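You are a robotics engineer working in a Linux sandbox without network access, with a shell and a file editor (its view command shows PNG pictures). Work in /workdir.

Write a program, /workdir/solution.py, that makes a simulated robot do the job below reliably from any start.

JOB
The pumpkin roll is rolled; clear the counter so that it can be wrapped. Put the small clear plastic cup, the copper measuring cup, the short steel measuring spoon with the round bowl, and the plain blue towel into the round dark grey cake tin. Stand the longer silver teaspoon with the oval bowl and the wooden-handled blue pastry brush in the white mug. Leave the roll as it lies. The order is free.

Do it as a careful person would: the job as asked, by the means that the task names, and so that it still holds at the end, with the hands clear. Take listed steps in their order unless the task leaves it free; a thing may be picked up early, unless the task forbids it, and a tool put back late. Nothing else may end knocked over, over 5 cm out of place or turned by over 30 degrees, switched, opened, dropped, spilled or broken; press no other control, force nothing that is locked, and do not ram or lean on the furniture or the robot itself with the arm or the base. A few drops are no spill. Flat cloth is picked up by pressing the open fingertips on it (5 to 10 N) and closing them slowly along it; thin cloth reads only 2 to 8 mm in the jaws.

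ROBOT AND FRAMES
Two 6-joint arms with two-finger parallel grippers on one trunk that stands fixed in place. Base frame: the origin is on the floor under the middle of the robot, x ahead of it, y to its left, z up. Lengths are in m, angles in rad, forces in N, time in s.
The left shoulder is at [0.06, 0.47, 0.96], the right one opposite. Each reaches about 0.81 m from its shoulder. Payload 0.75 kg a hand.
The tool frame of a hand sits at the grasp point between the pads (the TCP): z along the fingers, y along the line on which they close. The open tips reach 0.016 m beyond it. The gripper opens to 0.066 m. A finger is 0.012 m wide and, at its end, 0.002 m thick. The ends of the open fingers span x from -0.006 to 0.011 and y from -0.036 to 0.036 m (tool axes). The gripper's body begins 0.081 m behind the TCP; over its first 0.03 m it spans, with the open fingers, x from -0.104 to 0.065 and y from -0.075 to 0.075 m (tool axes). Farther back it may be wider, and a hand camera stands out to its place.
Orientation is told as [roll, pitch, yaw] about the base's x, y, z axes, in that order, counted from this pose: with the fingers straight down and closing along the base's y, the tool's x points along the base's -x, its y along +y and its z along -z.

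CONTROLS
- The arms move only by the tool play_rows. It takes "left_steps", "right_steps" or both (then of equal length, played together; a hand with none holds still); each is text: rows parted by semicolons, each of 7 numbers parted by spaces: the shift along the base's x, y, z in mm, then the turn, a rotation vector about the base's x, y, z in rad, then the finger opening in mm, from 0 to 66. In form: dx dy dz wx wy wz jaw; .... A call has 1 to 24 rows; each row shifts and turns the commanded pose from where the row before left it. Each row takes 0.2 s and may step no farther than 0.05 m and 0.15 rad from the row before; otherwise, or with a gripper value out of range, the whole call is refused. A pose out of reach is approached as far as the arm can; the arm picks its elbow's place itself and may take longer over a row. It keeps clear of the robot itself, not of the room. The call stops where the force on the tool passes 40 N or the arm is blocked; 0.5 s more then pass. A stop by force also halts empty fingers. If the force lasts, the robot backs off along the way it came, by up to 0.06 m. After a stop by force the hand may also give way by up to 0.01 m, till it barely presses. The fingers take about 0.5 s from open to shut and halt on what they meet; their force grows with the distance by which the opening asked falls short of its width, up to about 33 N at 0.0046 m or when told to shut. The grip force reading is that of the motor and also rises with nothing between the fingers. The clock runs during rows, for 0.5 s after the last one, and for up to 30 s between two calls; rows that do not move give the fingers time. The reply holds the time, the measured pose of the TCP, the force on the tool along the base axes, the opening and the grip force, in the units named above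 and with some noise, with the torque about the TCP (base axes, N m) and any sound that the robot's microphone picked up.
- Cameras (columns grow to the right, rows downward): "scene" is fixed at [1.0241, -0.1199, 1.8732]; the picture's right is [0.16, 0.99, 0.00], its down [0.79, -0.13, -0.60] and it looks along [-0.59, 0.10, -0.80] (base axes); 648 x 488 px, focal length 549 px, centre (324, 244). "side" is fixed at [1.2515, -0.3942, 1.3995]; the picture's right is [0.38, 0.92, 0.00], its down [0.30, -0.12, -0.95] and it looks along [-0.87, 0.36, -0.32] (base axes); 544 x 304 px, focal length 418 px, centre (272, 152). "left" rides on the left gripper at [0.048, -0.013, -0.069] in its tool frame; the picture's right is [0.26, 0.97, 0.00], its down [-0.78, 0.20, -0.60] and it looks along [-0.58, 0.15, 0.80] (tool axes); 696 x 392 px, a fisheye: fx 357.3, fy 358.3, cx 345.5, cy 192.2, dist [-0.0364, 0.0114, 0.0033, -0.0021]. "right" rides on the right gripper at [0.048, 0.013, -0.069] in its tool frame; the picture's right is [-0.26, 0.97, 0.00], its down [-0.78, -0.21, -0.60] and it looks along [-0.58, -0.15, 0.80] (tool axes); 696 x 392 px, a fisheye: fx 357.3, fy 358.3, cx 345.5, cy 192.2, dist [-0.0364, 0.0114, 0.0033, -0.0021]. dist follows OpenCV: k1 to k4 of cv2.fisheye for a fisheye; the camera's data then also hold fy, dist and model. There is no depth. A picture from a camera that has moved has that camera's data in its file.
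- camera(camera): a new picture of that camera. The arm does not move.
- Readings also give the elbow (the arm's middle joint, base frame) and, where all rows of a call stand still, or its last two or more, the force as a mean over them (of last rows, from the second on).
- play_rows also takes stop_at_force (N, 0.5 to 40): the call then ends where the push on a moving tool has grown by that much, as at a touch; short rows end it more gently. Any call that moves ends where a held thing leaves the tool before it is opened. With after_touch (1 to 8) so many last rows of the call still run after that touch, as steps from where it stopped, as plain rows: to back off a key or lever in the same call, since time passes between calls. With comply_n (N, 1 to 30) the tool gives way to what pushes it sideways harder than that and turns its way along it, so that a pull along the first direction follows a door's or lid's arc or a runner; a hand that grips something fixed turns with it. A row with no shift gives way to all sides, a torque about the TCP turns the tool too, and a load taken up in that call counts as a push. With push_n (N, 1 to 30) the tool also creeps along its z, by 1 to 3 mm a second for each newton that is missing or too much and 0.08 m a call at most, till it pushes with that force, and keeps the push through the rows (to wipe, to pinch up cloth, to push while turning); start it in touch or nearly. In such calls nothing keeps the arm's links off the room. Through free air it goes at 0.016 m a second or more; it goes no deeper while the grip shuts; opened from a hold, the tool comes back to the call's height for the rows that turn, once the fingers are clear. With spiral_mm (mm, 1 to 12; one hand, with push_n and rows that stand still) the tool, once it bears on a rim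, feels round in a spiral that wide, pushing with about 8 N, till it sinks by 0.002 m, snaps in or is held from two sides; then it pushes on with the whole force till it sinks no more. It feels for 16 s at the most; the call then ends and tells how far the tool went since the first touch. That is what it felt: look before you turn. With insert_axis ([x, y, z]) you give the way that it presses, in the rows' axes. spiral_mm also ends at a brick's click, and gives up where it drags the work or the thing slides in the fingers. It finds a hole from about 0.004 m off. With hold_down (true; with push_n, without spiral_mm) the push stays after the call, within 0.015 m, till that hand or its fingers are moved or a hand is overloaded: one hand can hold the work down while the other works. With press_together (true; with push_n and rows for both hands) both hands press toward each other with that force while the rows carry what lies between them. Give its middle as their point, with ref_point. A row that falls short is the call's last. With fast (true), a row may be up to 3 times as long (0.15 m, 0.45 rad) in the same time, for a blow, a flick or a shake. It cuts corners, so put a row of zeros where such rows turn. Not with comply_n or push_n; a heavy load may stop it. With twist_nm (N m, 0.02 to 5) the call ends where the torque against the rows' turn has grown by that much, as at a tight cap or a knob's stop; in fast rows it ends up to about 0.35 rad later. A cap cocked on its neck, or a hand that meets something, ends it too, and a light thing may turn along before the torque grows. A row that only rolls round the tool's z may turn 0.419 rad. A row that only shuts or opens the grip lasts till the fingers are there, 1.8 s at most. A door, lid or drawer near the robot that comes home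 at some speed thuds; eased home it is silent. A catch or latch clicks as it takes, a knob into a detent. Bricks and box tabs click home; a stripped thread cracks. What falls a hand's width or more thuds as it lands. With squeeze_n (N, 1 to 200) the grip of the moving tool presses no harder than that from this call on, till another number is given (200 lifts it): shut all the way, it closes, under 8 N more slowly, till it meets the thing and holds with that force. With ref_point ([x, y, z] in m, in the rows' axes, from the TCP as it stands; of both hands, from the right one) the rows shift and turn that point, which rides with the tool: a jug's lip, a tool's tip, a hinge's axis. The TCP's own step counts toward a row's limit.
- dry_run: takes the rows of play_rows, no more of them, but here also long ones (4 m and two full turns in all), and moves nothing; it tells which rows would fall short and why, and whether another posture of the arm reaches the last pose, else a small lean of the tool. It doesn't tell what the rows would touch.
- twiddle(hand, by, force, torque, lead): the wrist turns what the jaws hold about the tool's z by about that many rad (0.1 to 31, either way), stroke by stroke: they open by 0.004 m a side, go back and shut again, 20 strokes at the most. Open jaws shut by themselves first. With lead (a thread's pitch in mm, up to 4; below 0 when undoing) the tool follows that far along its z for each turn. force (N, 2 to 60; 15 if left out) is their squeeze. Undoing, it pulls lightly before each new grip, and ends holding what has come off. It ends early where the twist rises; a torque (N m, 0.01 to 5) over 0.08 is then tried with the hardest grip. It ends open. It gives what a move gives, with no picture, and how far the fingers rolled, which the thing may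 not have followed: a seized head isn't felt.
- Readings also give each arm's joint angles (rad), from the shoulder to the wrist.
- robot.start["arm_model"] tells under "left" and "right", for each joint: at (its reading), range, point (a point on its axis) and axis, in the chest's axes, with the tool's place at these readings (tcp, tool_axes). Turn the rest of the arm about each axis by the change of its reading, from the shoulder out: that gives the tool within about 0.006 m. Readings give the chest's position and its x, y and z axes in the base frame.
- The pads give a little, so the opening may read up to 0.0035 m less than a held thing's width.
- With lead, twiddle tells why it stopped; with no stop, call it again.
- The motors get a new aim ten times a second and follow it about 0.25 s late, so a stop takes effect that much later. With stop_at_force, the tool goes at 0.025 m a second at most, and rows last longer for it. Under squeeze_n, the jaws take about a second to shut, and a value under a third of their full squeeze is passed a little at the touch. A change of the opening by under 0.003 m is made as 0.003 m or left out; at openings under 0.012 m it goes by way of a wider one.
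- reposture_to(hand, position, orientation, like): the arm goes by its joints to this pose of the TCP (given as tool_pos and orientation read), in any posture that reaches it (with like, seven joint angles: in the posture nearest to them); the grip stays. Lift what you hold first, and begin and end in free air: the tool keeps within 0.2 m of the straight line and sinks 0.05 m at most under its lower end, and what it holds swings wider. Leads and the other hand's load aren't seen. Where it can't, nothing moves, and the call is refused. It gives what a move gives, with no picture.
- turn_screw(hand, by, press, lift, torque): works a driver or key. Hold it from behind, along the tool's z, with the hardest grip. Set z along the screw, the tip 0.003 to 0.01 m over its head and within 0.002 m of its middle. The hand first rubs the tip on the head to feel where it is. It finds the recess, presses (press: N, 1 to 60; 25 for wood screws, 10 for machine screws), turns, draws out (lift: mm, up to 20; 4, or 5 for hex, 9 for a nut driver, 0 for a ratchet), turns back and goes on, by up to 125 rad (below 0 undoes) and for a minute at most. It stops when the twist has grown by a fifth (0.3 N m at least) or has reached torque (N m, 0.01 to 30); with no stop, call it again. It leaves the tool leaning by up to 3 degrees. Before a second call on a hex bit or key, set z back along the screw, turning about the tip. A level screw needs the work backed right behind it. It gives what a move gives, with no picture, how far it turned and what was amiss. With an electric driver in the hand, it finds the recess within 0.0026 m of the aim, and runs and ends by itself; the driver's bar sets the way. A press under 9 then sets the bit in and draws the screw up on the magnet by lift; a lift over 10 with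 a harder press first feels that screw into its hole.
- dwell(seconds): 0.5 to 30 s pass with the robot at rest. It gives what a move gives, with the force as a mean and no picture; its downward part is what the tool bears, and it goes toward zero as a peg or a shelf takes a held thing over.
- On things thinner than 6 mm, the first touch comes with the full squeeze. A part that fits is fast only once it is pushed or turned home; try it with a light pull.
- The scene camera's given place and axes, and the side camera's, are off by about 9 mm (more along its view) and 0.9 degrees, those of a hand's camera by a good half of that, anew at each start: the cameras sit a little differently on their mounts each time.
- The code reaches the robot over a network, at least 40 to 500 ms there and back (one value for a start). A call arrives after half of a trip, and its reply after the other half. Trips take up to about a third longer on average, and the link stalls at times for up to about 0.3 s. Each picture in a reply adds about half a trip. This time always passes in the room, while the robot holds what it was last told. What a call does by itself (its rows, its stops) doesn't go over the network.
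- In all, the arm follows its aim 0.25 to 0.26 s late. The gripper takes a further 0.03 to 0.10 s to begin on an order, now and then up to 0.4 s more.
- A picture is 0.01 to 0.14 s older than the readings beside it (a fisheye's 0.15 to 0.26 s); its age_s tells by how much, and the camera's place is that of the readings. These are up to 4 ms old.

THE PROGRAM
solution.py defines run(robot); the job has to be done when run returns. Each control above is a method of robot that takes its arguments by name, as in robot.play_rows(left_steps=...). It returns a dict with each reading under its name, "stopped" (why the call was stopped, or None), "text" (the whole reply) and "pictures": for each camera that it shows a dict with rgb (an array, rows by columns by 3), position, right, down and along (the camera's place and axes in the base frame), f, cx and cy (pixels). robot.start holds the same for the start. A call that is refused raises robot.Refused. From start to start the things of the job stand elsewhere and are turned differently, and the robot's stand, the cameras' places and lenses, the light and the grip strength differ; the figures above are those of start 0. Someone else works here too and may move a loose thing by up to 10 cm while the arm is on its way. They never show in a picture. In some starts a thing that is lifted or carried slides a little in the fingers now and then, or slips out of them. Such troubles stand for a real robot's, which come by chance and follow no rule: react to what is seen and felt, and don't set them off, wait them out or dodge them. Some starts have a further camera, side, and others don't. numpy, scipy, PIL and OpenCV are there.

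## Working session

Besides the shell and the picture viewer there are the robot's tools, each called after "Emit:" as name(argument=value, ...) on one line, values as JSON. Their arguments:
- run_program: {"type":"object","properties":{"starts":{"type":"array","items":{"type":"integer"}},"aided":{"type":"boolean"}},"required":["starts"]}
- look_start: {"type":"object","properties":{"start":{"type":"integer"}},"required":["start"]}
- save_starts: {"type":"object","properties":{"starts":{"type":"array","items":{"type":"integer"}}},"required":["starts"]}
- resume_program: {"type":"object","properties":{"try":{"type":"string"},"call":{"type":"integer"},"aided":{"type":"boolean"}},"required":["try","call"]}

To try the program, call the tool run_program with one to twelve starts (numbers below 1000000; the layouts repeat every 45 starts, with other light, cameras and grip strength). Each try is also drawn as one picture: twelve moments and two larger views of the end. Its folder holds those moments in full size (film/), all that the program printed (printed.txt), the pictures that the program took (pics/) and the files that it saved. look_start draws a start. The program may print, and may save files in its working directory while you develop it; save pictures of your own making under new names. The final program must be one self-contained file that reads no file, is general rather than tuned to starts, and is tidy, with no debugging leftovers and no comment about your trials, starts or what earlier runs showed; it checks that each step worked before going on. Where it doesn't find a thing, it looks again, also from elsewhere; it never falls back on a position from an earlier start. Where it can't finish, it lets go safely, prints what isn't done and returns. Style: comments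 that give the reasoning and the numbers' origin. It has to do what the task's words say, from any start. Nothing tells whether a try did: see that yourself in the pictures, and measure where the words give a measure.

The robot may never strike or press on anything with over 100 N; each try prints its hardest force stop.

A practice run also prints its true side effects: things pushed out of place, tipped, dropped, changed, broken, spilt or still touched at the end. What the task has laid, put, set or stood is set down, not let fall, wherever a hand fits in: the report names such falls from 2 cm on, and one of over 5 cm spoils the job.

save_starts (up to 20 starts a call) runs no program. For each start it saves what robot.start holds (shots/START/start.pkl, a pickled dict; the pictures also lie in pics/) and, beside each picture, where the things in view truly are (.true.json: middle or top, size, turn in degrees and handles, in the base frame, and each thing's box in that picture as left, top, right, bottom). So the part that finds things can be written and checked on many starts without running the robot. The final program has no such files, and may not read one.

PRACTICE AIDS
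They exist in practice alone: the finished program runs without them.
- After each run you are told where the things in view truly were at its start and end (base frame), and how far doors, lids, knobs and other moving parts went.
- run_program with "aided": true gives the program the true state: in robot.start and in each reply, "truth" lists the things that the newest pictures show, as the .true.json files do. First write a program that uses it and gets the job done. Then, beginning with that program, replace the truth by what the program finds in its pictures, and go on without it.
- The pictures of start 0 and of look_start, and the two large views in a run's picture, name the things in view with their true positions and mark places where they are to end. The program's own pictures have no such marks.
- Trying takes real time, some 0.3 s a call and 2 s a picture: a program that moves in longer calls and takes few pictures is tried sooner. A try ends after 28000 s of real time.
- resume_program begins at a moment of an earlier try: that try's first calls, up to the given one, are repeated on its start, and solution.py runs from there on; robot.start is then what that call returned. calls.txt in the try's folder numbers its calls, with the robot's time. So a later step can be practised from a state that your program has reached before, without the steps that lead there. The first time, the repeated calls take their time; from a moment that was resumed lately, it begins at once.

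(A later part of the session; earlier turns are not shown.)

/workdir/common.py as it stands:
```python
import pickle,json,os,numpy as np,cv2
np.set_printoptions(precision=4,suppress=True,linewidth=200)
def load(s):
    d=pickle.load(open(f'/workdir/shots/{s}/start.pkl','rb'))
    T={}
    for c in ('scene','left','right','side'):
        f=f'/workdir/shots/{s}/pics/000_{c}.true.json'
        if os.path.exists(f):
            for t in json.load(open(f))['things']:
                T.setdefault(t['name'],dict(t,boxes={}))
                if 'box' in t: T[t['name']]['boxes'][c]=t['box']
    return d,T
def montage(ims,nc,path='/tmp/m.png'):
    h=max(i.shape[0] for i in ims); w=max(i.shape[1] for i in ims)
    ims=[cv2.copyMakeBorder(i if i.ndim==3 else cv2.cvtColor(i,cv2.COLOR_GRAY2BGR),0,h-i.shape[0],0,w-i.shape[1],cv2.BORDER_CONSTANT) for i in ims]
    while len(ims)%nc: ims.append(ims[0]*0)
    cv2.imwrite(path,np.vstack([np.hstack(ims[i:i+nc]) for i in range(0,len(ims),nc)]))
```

Emit:
run_program(starts=[4], aided=true)

```text
start 4: the program ran to its end; ended at 57 s after 35 calls; force stops 0; side effects: none; picture: runs/006_start4/film.png
truly, at the start (base frame, m): small clear cup middle [0.545, 0.167, 0.936], turned 132.0 degrees; cake tin middle [0.455, 0.35, 0.947], turned 90.0 degrees; copper measuring cup middle [0.568, 0.129, 0.925], turned 78.0 degrees; steel measuring spoon middle [0.45, 0.184, 0.917], turned 90.0 degrees; plain tea towel middle [0.469, 0.56, 0.912], its own corners [[0.571, 0.479, 0.91], [0.572, 0.485, 0.912], [0.564, 0.483, 0.914], [0.562, 0.481, 0.916]], 26% lying open; teaspoon middle [0.35, 0.13, 0.917], turned -180.0 degrees; mug middle [0.578, -0.095, 0.957], turned -95.0 degrees; pastry brush middle [0.435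, 0.028, 0.916], turned -15.0 degrees; stand mixer speed dial middle [0.575, -0.617, 1.198], turned to 0.0 degrees (shut 0.0, open 120.0); dial middle [0.51, -0.26, 0.958], turned to 0.0 degrees (shut 0.0, open 355.0); kitchen timer middle [0.51, -0.26, 0.927], turned 100.0 degrees; kitchen scale middle [0.59, -0.41, 0.919], turned 90.0 degrees; stand mixer head middle [0.649, -0.69, 1.196], turned to -0.0 degrees (shut 0.0, open 50.0); stand mixer middle [0.66, -0.69, 1.022], turned 90.0 degrees; left sink cover middle [0.57, 0.357, 0.903], turned 90.0 degrees
truly, at the end (base frame, m): small clear cup middle [0.545, 0.167, 0.936], turned 132.0 degrees; cake tin middle [0.455, 0.35, 0.947], turned 90.0 degrees; copper measuring cup middle [0.568, 0.129, 0.925], turned 78.0 degrees; steel measuring spoon middle [0.45, 0.184, 0.917], turned 90.0 degrees; plain tea towel middle [0.469, 0.56, 0.912], its own corners [[0.571, 0.479, 0.91], [0.572, 0.485, 0.912], [0.564, 0.483, 0.914], [0.562, 0.481, 0.916]], 26% lying open; teaspoon middle [0.35, 0.13, 0.917], turned -180.0 degrees; mug middle [0.578, -0.095, 0.957], turned -95.0 degrees; pastry brush middle [0.435, 0.028, 0.916], turned -15.0 degrees; left sink cover middle [0.57, 0.357, 0.903], turned 90.0 degrees; dial middle [0.51, -0.26, 0.958], turned to 0.0 degrees (shut 0.0, open 355.0); kitchen timer middle [0.51, -0.26, 0.927], turned 100.0 degrees; stand mixer speed dial middle [0.575, -0.617, 1.198], turned to 0.0 degrees (shut 0.0, open 120.0); kitchen scale middle [0.59, -0.41, 0.919], turned 90.0 degrees; kitchen scale tare button middle [0.676, -0.355, 0.929], slid to -0.0 (shut 0.0, open 0.002)
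truly, parts that move: stand mixer speed dial turns from 0 (shut) to 120 (open) degrees: 0 at the start, 0 to 0 on the way, 0 at the end; dial turns from 0 (shut) to 355 (open) degrees: 0 at the start, 0 to 0 on the way, 0 at the end; stand mixer head turns from 0 (shut) to 50 (open) degrees: -0 at the start, -0 to -0 on the way, -0 at the end; kitchen scale tare button slides from 0 (shut) to 2 (open) mm: -0 at the start, -0 to -0 on the way, -0 at the end
```

```bash
cd /workdir; grep -v "^right\|^chest\|right dq" runs/006_start4/out.txt | tail -28; python3 - <<'E'
from common import *
D=pickle.load(open('runs/006_start4/log.pkl','rb'))
ims=[l['reply']['pictures'][l['cam']]['rgb'][::-1,::-1,::-1].copy() for l in D['log']]
montage([cv2.resize((255*(i/255.)**.6).astype(np.uint8),None,fx=1.4,fy=1.4) for i in ims],2)
E
```

```text
 left dq [ 0.63 -0.6   0.45 -0.01  0.34 -1.74] err [ 0.01   0.016 -0.017 -0.016  0.008  0.008]
 left dq [-0.51  0.39 -0.01  0.   -0.38  0.09] err [ 0.006 -0.024  0.021 -0.014  0.    -0.002]
 left dq [ 0.    0.05  0.24  0.   -0.29  0.  ] err [ 0.002 -0.025  0.01  -0.014  0.008  0.001]
time: 44.8
left_tool_pos: [0.3465, 0.2233, 0.9271]
left_orientation: [-0.014, -0.003, -0.595]
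left_force: [-6.0, 4.8, -3.3]
left_ft_torque: [-0.23, -0.33, 0.02]
left_opening: 0.066
left_grasp_force: 0.0
left_joint angles: [0.703, 0.147, 0.0, 1.841, 0.016, 1.148, 0.101]
left_elbow: [0.1378, 0.4038, 1.2481]
left joints allow a turn about the tool's z of: [3.142, -2.967]
stopped in row 6 (left hand): the force on the tool changed by as much as was asked; the commanded pose now lies on the row's line, as far along as the tool got
0 0 0 0 0 0 66 [0.3457, 0.2237, 0.9274] [-8.0, 5.6, -3.5] None
0 0 -4 0 0 0 66 [0.3466, 0.2233, 0.9269] [-2.1, 1.4, 4.2] None
0 0 -4 0 0 0 66 [0.347, 0.2233, 0.9267] [2.1, -2.3, 18.9] None
0 0 -4 0 0 0 66 [0.3471, 0.2233, 0.9267] [-0.9, -1.5, 22.8] None
0 0 4 0 0 0 66 [0.347, 0.2233, 0.9268] [-5.8, 2.7, 14.8] None
0 0 4 0 0 0 66 [0.3468, 0.2234, 0.9268] [-2.4, -0.6, 6.1] None
0 0 4 0 0 0 66 [0.3453, 0.2246, 0.9269] [-4.4, 4.1, -1.6] None
0 0 4 0 0 0 66 [0.3446, 0.2251, 0.9285] [-7.7, 5.7, -4.0] None
0 0 4 0 0 0 66 [0.3447, 0.2253, 0.9303] [-6.1, 3.3, -5.3] None
0 0 4 0 0 0 66 [0.345, 0.2251, 0.9335] [-4.9, 2.7, -4.6] None
0 0 4 0 0 0 66 [0.3452, 0.2248, 0.9363] [-4.3, 2.4, -6.3] None
0 0 4 0 0 0 66 [0.3461, 0.2243, 0.9392] [-3.4, 2.2, -7.7] None
[0.3475, 0.2259, 0.9942] [0.5, -1.8, -6.8] None
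[0.3477, 0.2243, 0.9783] [4.7, -2.8, 4.2] None
```

View /tmp/m.png

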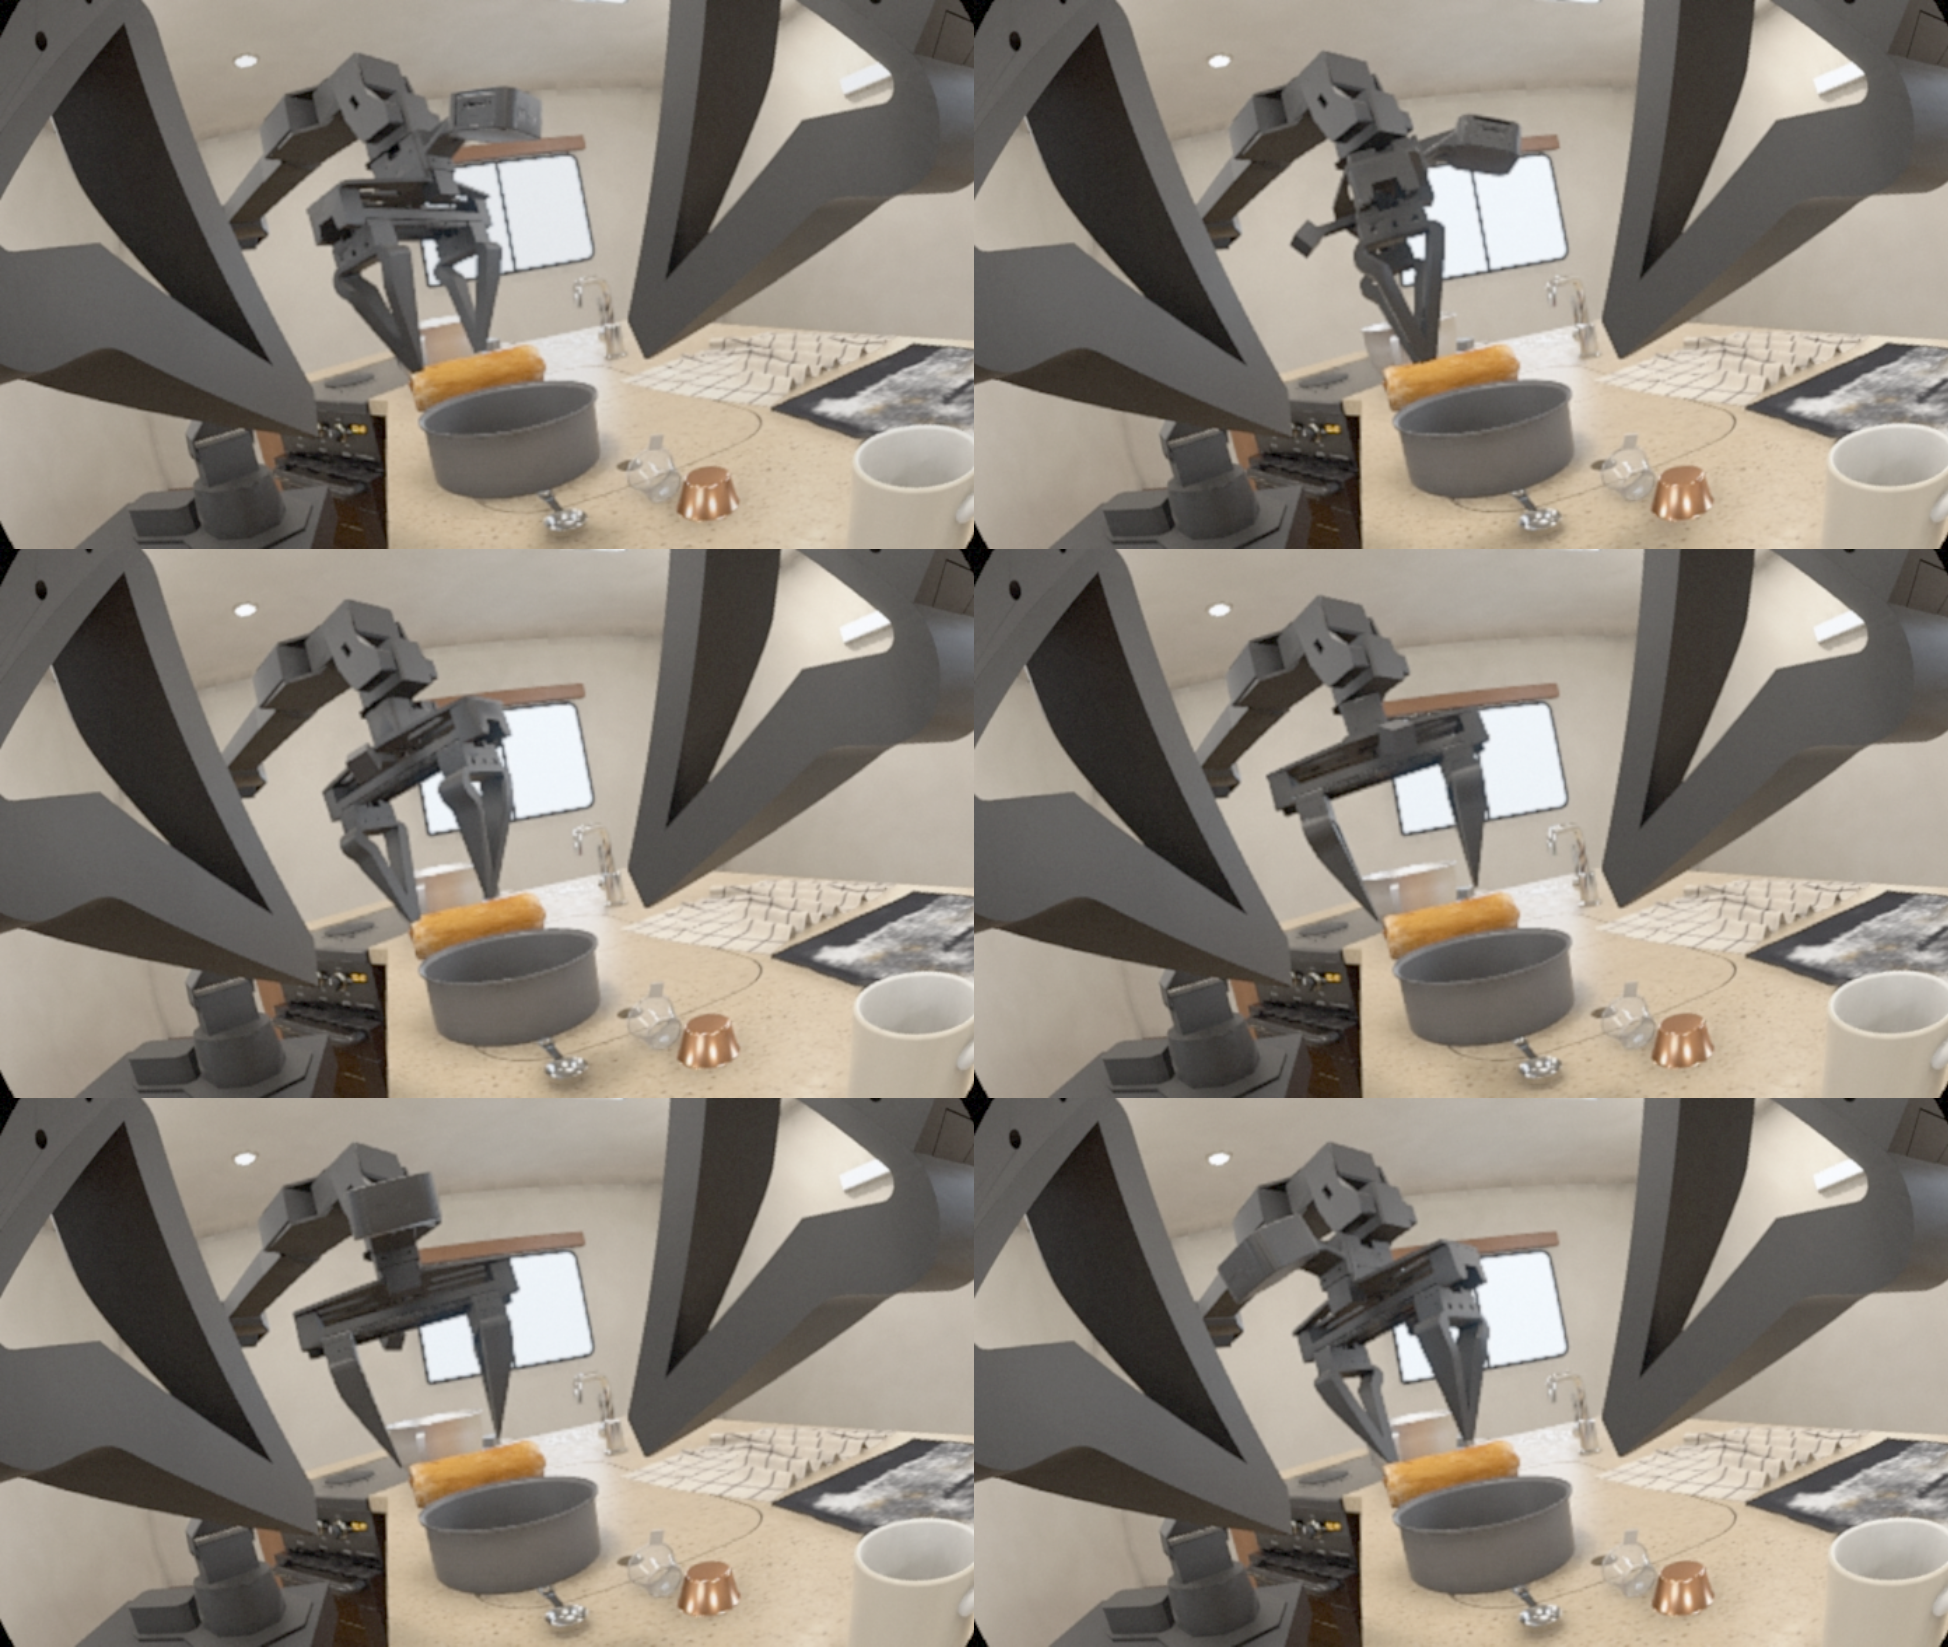

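```bash
cd /workdir; python3 - <<'E'
from common import *
D=pickle.load(open('runs/003_start4/log.pkl','rb'))
ims=[l['reply']['pictures'][l['cam']]['rgb'][:,:,::-1].copy() for l in D['log'][-3:]]
out=[]
for i in (ims[0],ims[2]):
    o=cv2.resize((255*(i/255.)**.5).astype(np.uint8),None,fx=2.5,fy=2.5,interpolation=cv2.INTER_CUBIC)
    for x in range(0,696,50): cv2.line(o,(int(x*2.5),0),(int(x*2.5),980),(0,200,0),1); cv2.putText(o,str(x),(int(x*2.5)+2,14),0,.5,(0,0,255),1)
    for y in range(0,392,50): cv2.line(o,(0,int(y*2.5)),(1740,int(y*2.5)),(0,200,0),1); cv2.putText(o,str(y),(2,int(y*2.5)+14),0,.5,(0,0,255),1)
    out.append(o)
montage(out,1)
E
```

```text
(no output)
```

View /tmp/m.png

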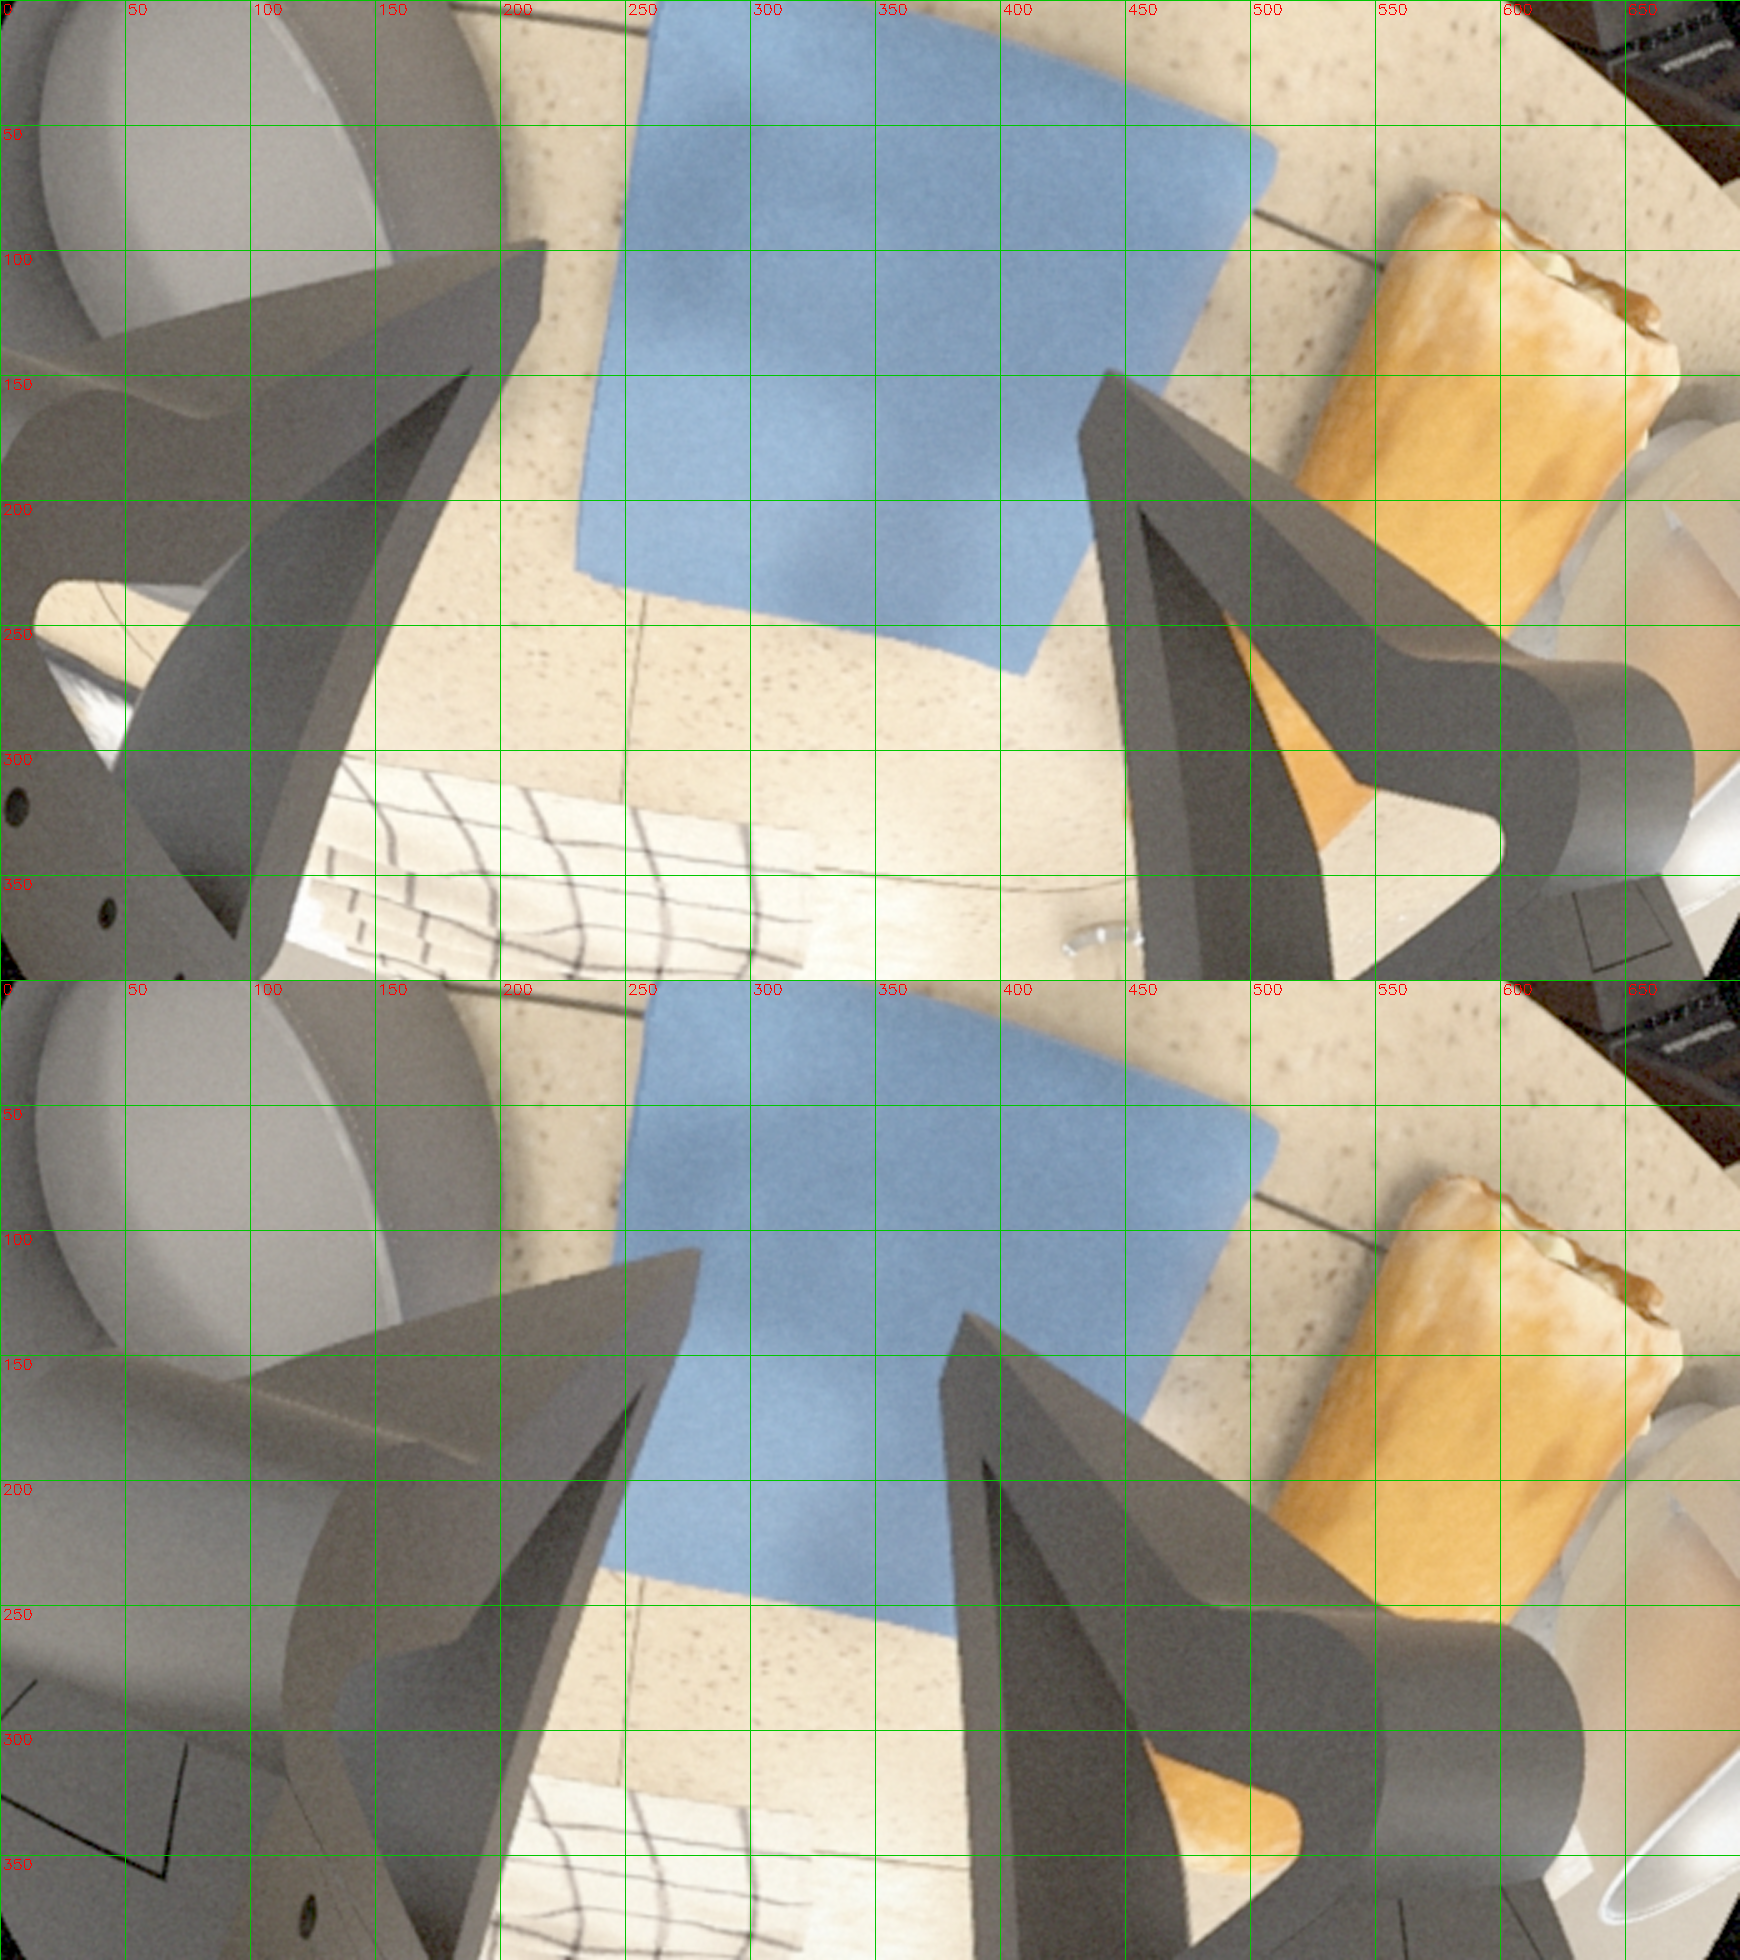

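```bash
cd /workdir && ls && cat geo.py common.py && cat exp/lib0.py exp/kin.py
```

```text
common.py
doreg.py
exp
fitk.py
geo.py
mont.py
pics
reg.py
runs
shots
solution.py
start0
tab.py
import numpy as np, cv2
from scipy.spatial.transform import Rotation as Rot
TOP=0.91
class Cam:
    def __init__(s,pic):
        s.rgb=pic['rgb']; s.p=np.array(pic['position'],float)
        R=np.array([pic['right'],pic['down'],pic['along']],float).T
        u,_,vt=np.linalg.svd(R); s.R=u@vt
        s.p0,s.R0=s.p.copy(),s.R.copy()
        s.f=np.array([pic['f'],pic.get('fy',pic['f'])]); s.c=np.array([pic['cx'],pic['cy']])
        s.k=np.array(pic['dist']) if pic.get('model')=='fisheye' else None
    def proj(s,P,pose=None):
        p,R=pose or (s.p,s.R)
        X=(np.asarray(P)-p)@R
        if s.k is None: return X[...,:2]/X[...,2:]*s.f+s.c
        r=np.hypot(X[...,0],X[...,1])+1e-12; t=np.arctan2(r,X[...,2]); t2=np.minimum(t,1.4)**2
        d=t*(1+t2*(s.k[0]+t2*(s.k[1]+t2*(s.k[2]+t2*s.k[3]))))
        return X[...,:2]*(d/r)[...,None]*s.f+s.c
    def local(s,uv):
        x=(np.asarray(uv,float)-s.c)/s.f
        if s.k is None: v=np.concatenate([x,np.ones(x.shape[:-1]+(1,))],-1); return v/np.linalg.norm(v,axis=-1,keepdims=True)
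        d=np.linalg.norm(x,axis=-1)+1e-12; t=d.copy()
        for _ in range(6):
            t2=t*t; t=d/(1+t2*(s.k[0]+t2*(s.k[1]+t2*(s.k[2]+t2*s.k[3]))))
        return np.concatenate([x*(np.sin(t)/d)[...,None],np.cos(t)[...,None]],-1)
    def hit(s,uv,z=TOP,pose=None):
        p,R=pose or (s.p,s.R)
        v=s.local(uv)@R.T
        return p+v*((z-p[2])/v[...,2])[...,None]
    def ortho(s,box,res=0.001,z=TOP,img=None):
        x=np.arange(box[0],box[1],res); y=np.arange(box[2],box[3],res)
        P=np.stack([*np.meshgrid(x,y,indexing='ij'),np.full((len(x),len(y)),z)],-1)
        uv=s.proj(P).astype(np.float32)
        return cv2.remap(s.rgb if img is None else img,uv[...,0],uv[...,1],cv2.INTER_CUBIC)
import pickle,json,os,numpy as np,cv2
np.set_printoptions(precision=4,suppress=True,linewidth=200)
def load(s):
    d=pickle.load(open(f'/workdir/shots/{s}/start.pkl','rb'))
    T={}
    for c in ('scene','left','right','side'):
        f=f'/workdir/shots/{s}/pics/000_{c}.true.json'
        if os.path.exists(f):
            for t in json.load(open(f))['things']:
                T.setdefault(t['name'],dict(t,boxes={}))
                if 'box' in t: T[t['name']]['boxes'][c]=t['box']
    return d,T
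def montage(ims,nc,path='/tmp/m.png'):
    h=max(i.shape[0] for i in ims); w=max(i.shape[1] for i in ims)
    ims=[cv2.copyMakeBorder(i if i.ndim==3 else cv2.cvtColor(i,cv2.COLOR_GRAY2BGR),0,h-i.shape[0],0,w-i.shape[1],cv2.BORDER_CONSTANT) for i in ims]
    while len(ims)%nc: ims.append(ims[0]*0)
    cv2.imwrite(path,np.vstack([np.hstack(ims[i:i+nc]) for i in range(0,len(ims),nc)]))
import numpy as np, pickle, time
from scipy.spatial.transform import Rotation as Rot
np.set_printoptions(precision=4,suppress=True,linewidth=200)
DOWN=np.diag([-1.,1,-1])
def R_of(rpy): return Rot.from_euler('xyz',rpy).as_matrix()@DOWN
def rz(a): return Rot.from_rotvec([0,0,a]).as_matrix()
def ry(a): return Rot.from_rotvec([0,a,0]).as_matrix()
def ori(az,tilt,roll=0): return rz(az)@ry(-tilt)@rz(roll)@DOWN
LOG=[]
class H:
    def __init__(s,robot,side):
        s.r=robot; s.side=side; s.last=robot.start
        s.p=np.array(robot.start[side+'_tool_pos']); s.R=R_of(robot.start[side+'_orientation']); s.jaw=66
    def meas(s): return np.array(s.last[s.side+'_tool_pos']),R_of(s.last[s.side+'_orientation'])
    def go(s,p,R=None,jaw=None,step=0.03,ang=0.12,hold=0,tag='',**kw):
        p=np.array(p,float); R=s.R if R is None else R
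        if jaw is not None: s.jaw=jaw
        w=Rot.from_matrix(R@s.R.T).as_rotvec(); d=p-s.p
        n=max(1,int(np.ceil(max(np.linalg.norm(d)/step,np.linalg.norm(w)/ang))))
        rows=['%.3f %.3f %.3f %.5f %.5f %.5f %.1f'%(*(d/n*1000),*(w/n),s.jaw)]*n+['0 0 0 0 0 0 %.1f'%s.jaw]*hold
        while rows:
            t=time.time()
            s.last=s.r.play_rows(**{s.side+'_steps':';'.join(rows[:24])},**kw); rows=rows[24:]
            if s.last['stopped']: break
        s.p,s.R=p,R
        s.show(tag,time.time()-t)
        return s.last
    def show(s,tag='',t=0):
        mp,mR=s.meas(); L=s.last
        print(tag,'t %.1f'%L['time'],'cmd',s.p,'err mm',((mp-s.p)*1000).round(1),'deg',np.degrees(Rot.from_matrix(mR@s.R.T).as_rotvec()).round(1),'F',L[s.side+'_force'],'open',L[s.side+'_opening'],L[s.side+'_grasp_force'],'q',L[s.side+'_joint angles'],L['stopped'],list(L.get('pictures',{})),'%.1fs'%t,flush=True)
    def pic(s,cam=None,tag=''):
        r=s.r.camera(camera=cam or s.side)
        LOG.append(dict(tag=tag,cam=cam or s.side,reply=r,last={k:v for k,v in s.last.items() if k!='pictures'},cmd=(s.p,s.R)))
        return r
def save(robot): pickle.dump(dict(start=robot.start,log=LOG),open('log.pkl','wb'))
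UPPER,BEND,FORE,HANDL=0.3059,0.1963,0.300,0.1997
LO=np.array([-3.054,-1.815,0.035,-3.054,-1.833,-3.054]); HI=np.array([3.054,1.222,3.107,3.054,2.199,3.054])
SH={'left':np.array([.06,.47,.96]),'right':np.array([.06,-.47,.96])}
SG={'left':np.array([-1,1,1,-1,1,-1.]),'right':np.ones(6)}
def myq(side,r): return np.array(r[side+'_joint angles'])[[0,1,3,4,5,6]]*SG[side]
def fk(side,q):
    A=rz(q[0]); F=A@ry(q[1]+q[2]); R=F@rz(q[3])@ry(q[4])@rz(q[5])
    return SH[side]+UPPER*(A@ry(q[1]+BEND))[:,2]+FORE*F[:,2]+HANDL*R[:,2],R
def wrap(a): return (a+np.pi)%(2*np.pi)-np.pi
def ik(side,p,R,near=None):
    w=p-HANDL*R[:,2]-SH[side]; d=np.linalg.norm(w)
    if d>UPPER+FORE-1e-3: return None
    b=np.arccos((d*d-UPPER**2-FORE**2)/(2*UPPER*FORE))
    q0=np.arctan2(w[1],w[0]); q1=np.arctan2(np.hypot(w[0],w[1]),w[2])-np.arctan2(FORE*np.sin(b),UPPER+FORE*np.cos(b))-BEND; q2=b+BEND
    M=(rz(q0)@ry(q1+q2)).T@R
    q4=np.arccos(np.clip(M[2,2],-1,1)); q3=np.arctan2(M[1,2],M[0,2]); q5=np.arctan2(M[2,1],-M[2,0])
    c=[np.array([q0,q1,q2,q3,q4,q5]),np.array([q0,q1,q2,wrap(q3+np.pi),-q4,wrap(q5+np.pi)])]
    c=[q for q in c if (q>LO+.05).all() and (q<HI-.05).all()]
    if not c: return None
    return min(c,key=lambda q:abs(q[3]) if near is None else np.abs(q-near).sum())
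def jgo(h,q,hold=2,tag='',step=.035,ang=.13):
    q0=h.q; n=1
    while True:
        P=[fk(h.side,q0+(q-q0)*k/n) for k in range(n+1)]
        P[0]=(h.p,h.R)
        D=[(b[0]-a[0],Rot.from_matrix(b[1]@a[1].T).as_rotvec()) for a,b in zip(P,P[1:])]
        if max(np.linalg.norm(d[0]) for d in D)<step and max(np.linalg.norm(d[1]) for d in D)<ang: break
        n+=1
    rows=['%.3f %.3f %.3f %.5f %.5f %.5f %.1f'%(*(d*1000),*w,h.jaw) for d,w in D]+['0 0 0 0 0 0 %.1f'%h.jaw]*hold
    while rows:
        h.last=h.r.play_rows(**{h.side+'_steps':';'.join(rows[:24])}); rows=rows[24:]
        if h.last['stopped']: print(h.last['text'])
    h.p,h.R=P[-1]; h.dq=q-q0; h.q=q
    print(tag,h.side,'dq',h.dq.round(2),'err',(myq(h.side,h.last)-q).round(3))
```

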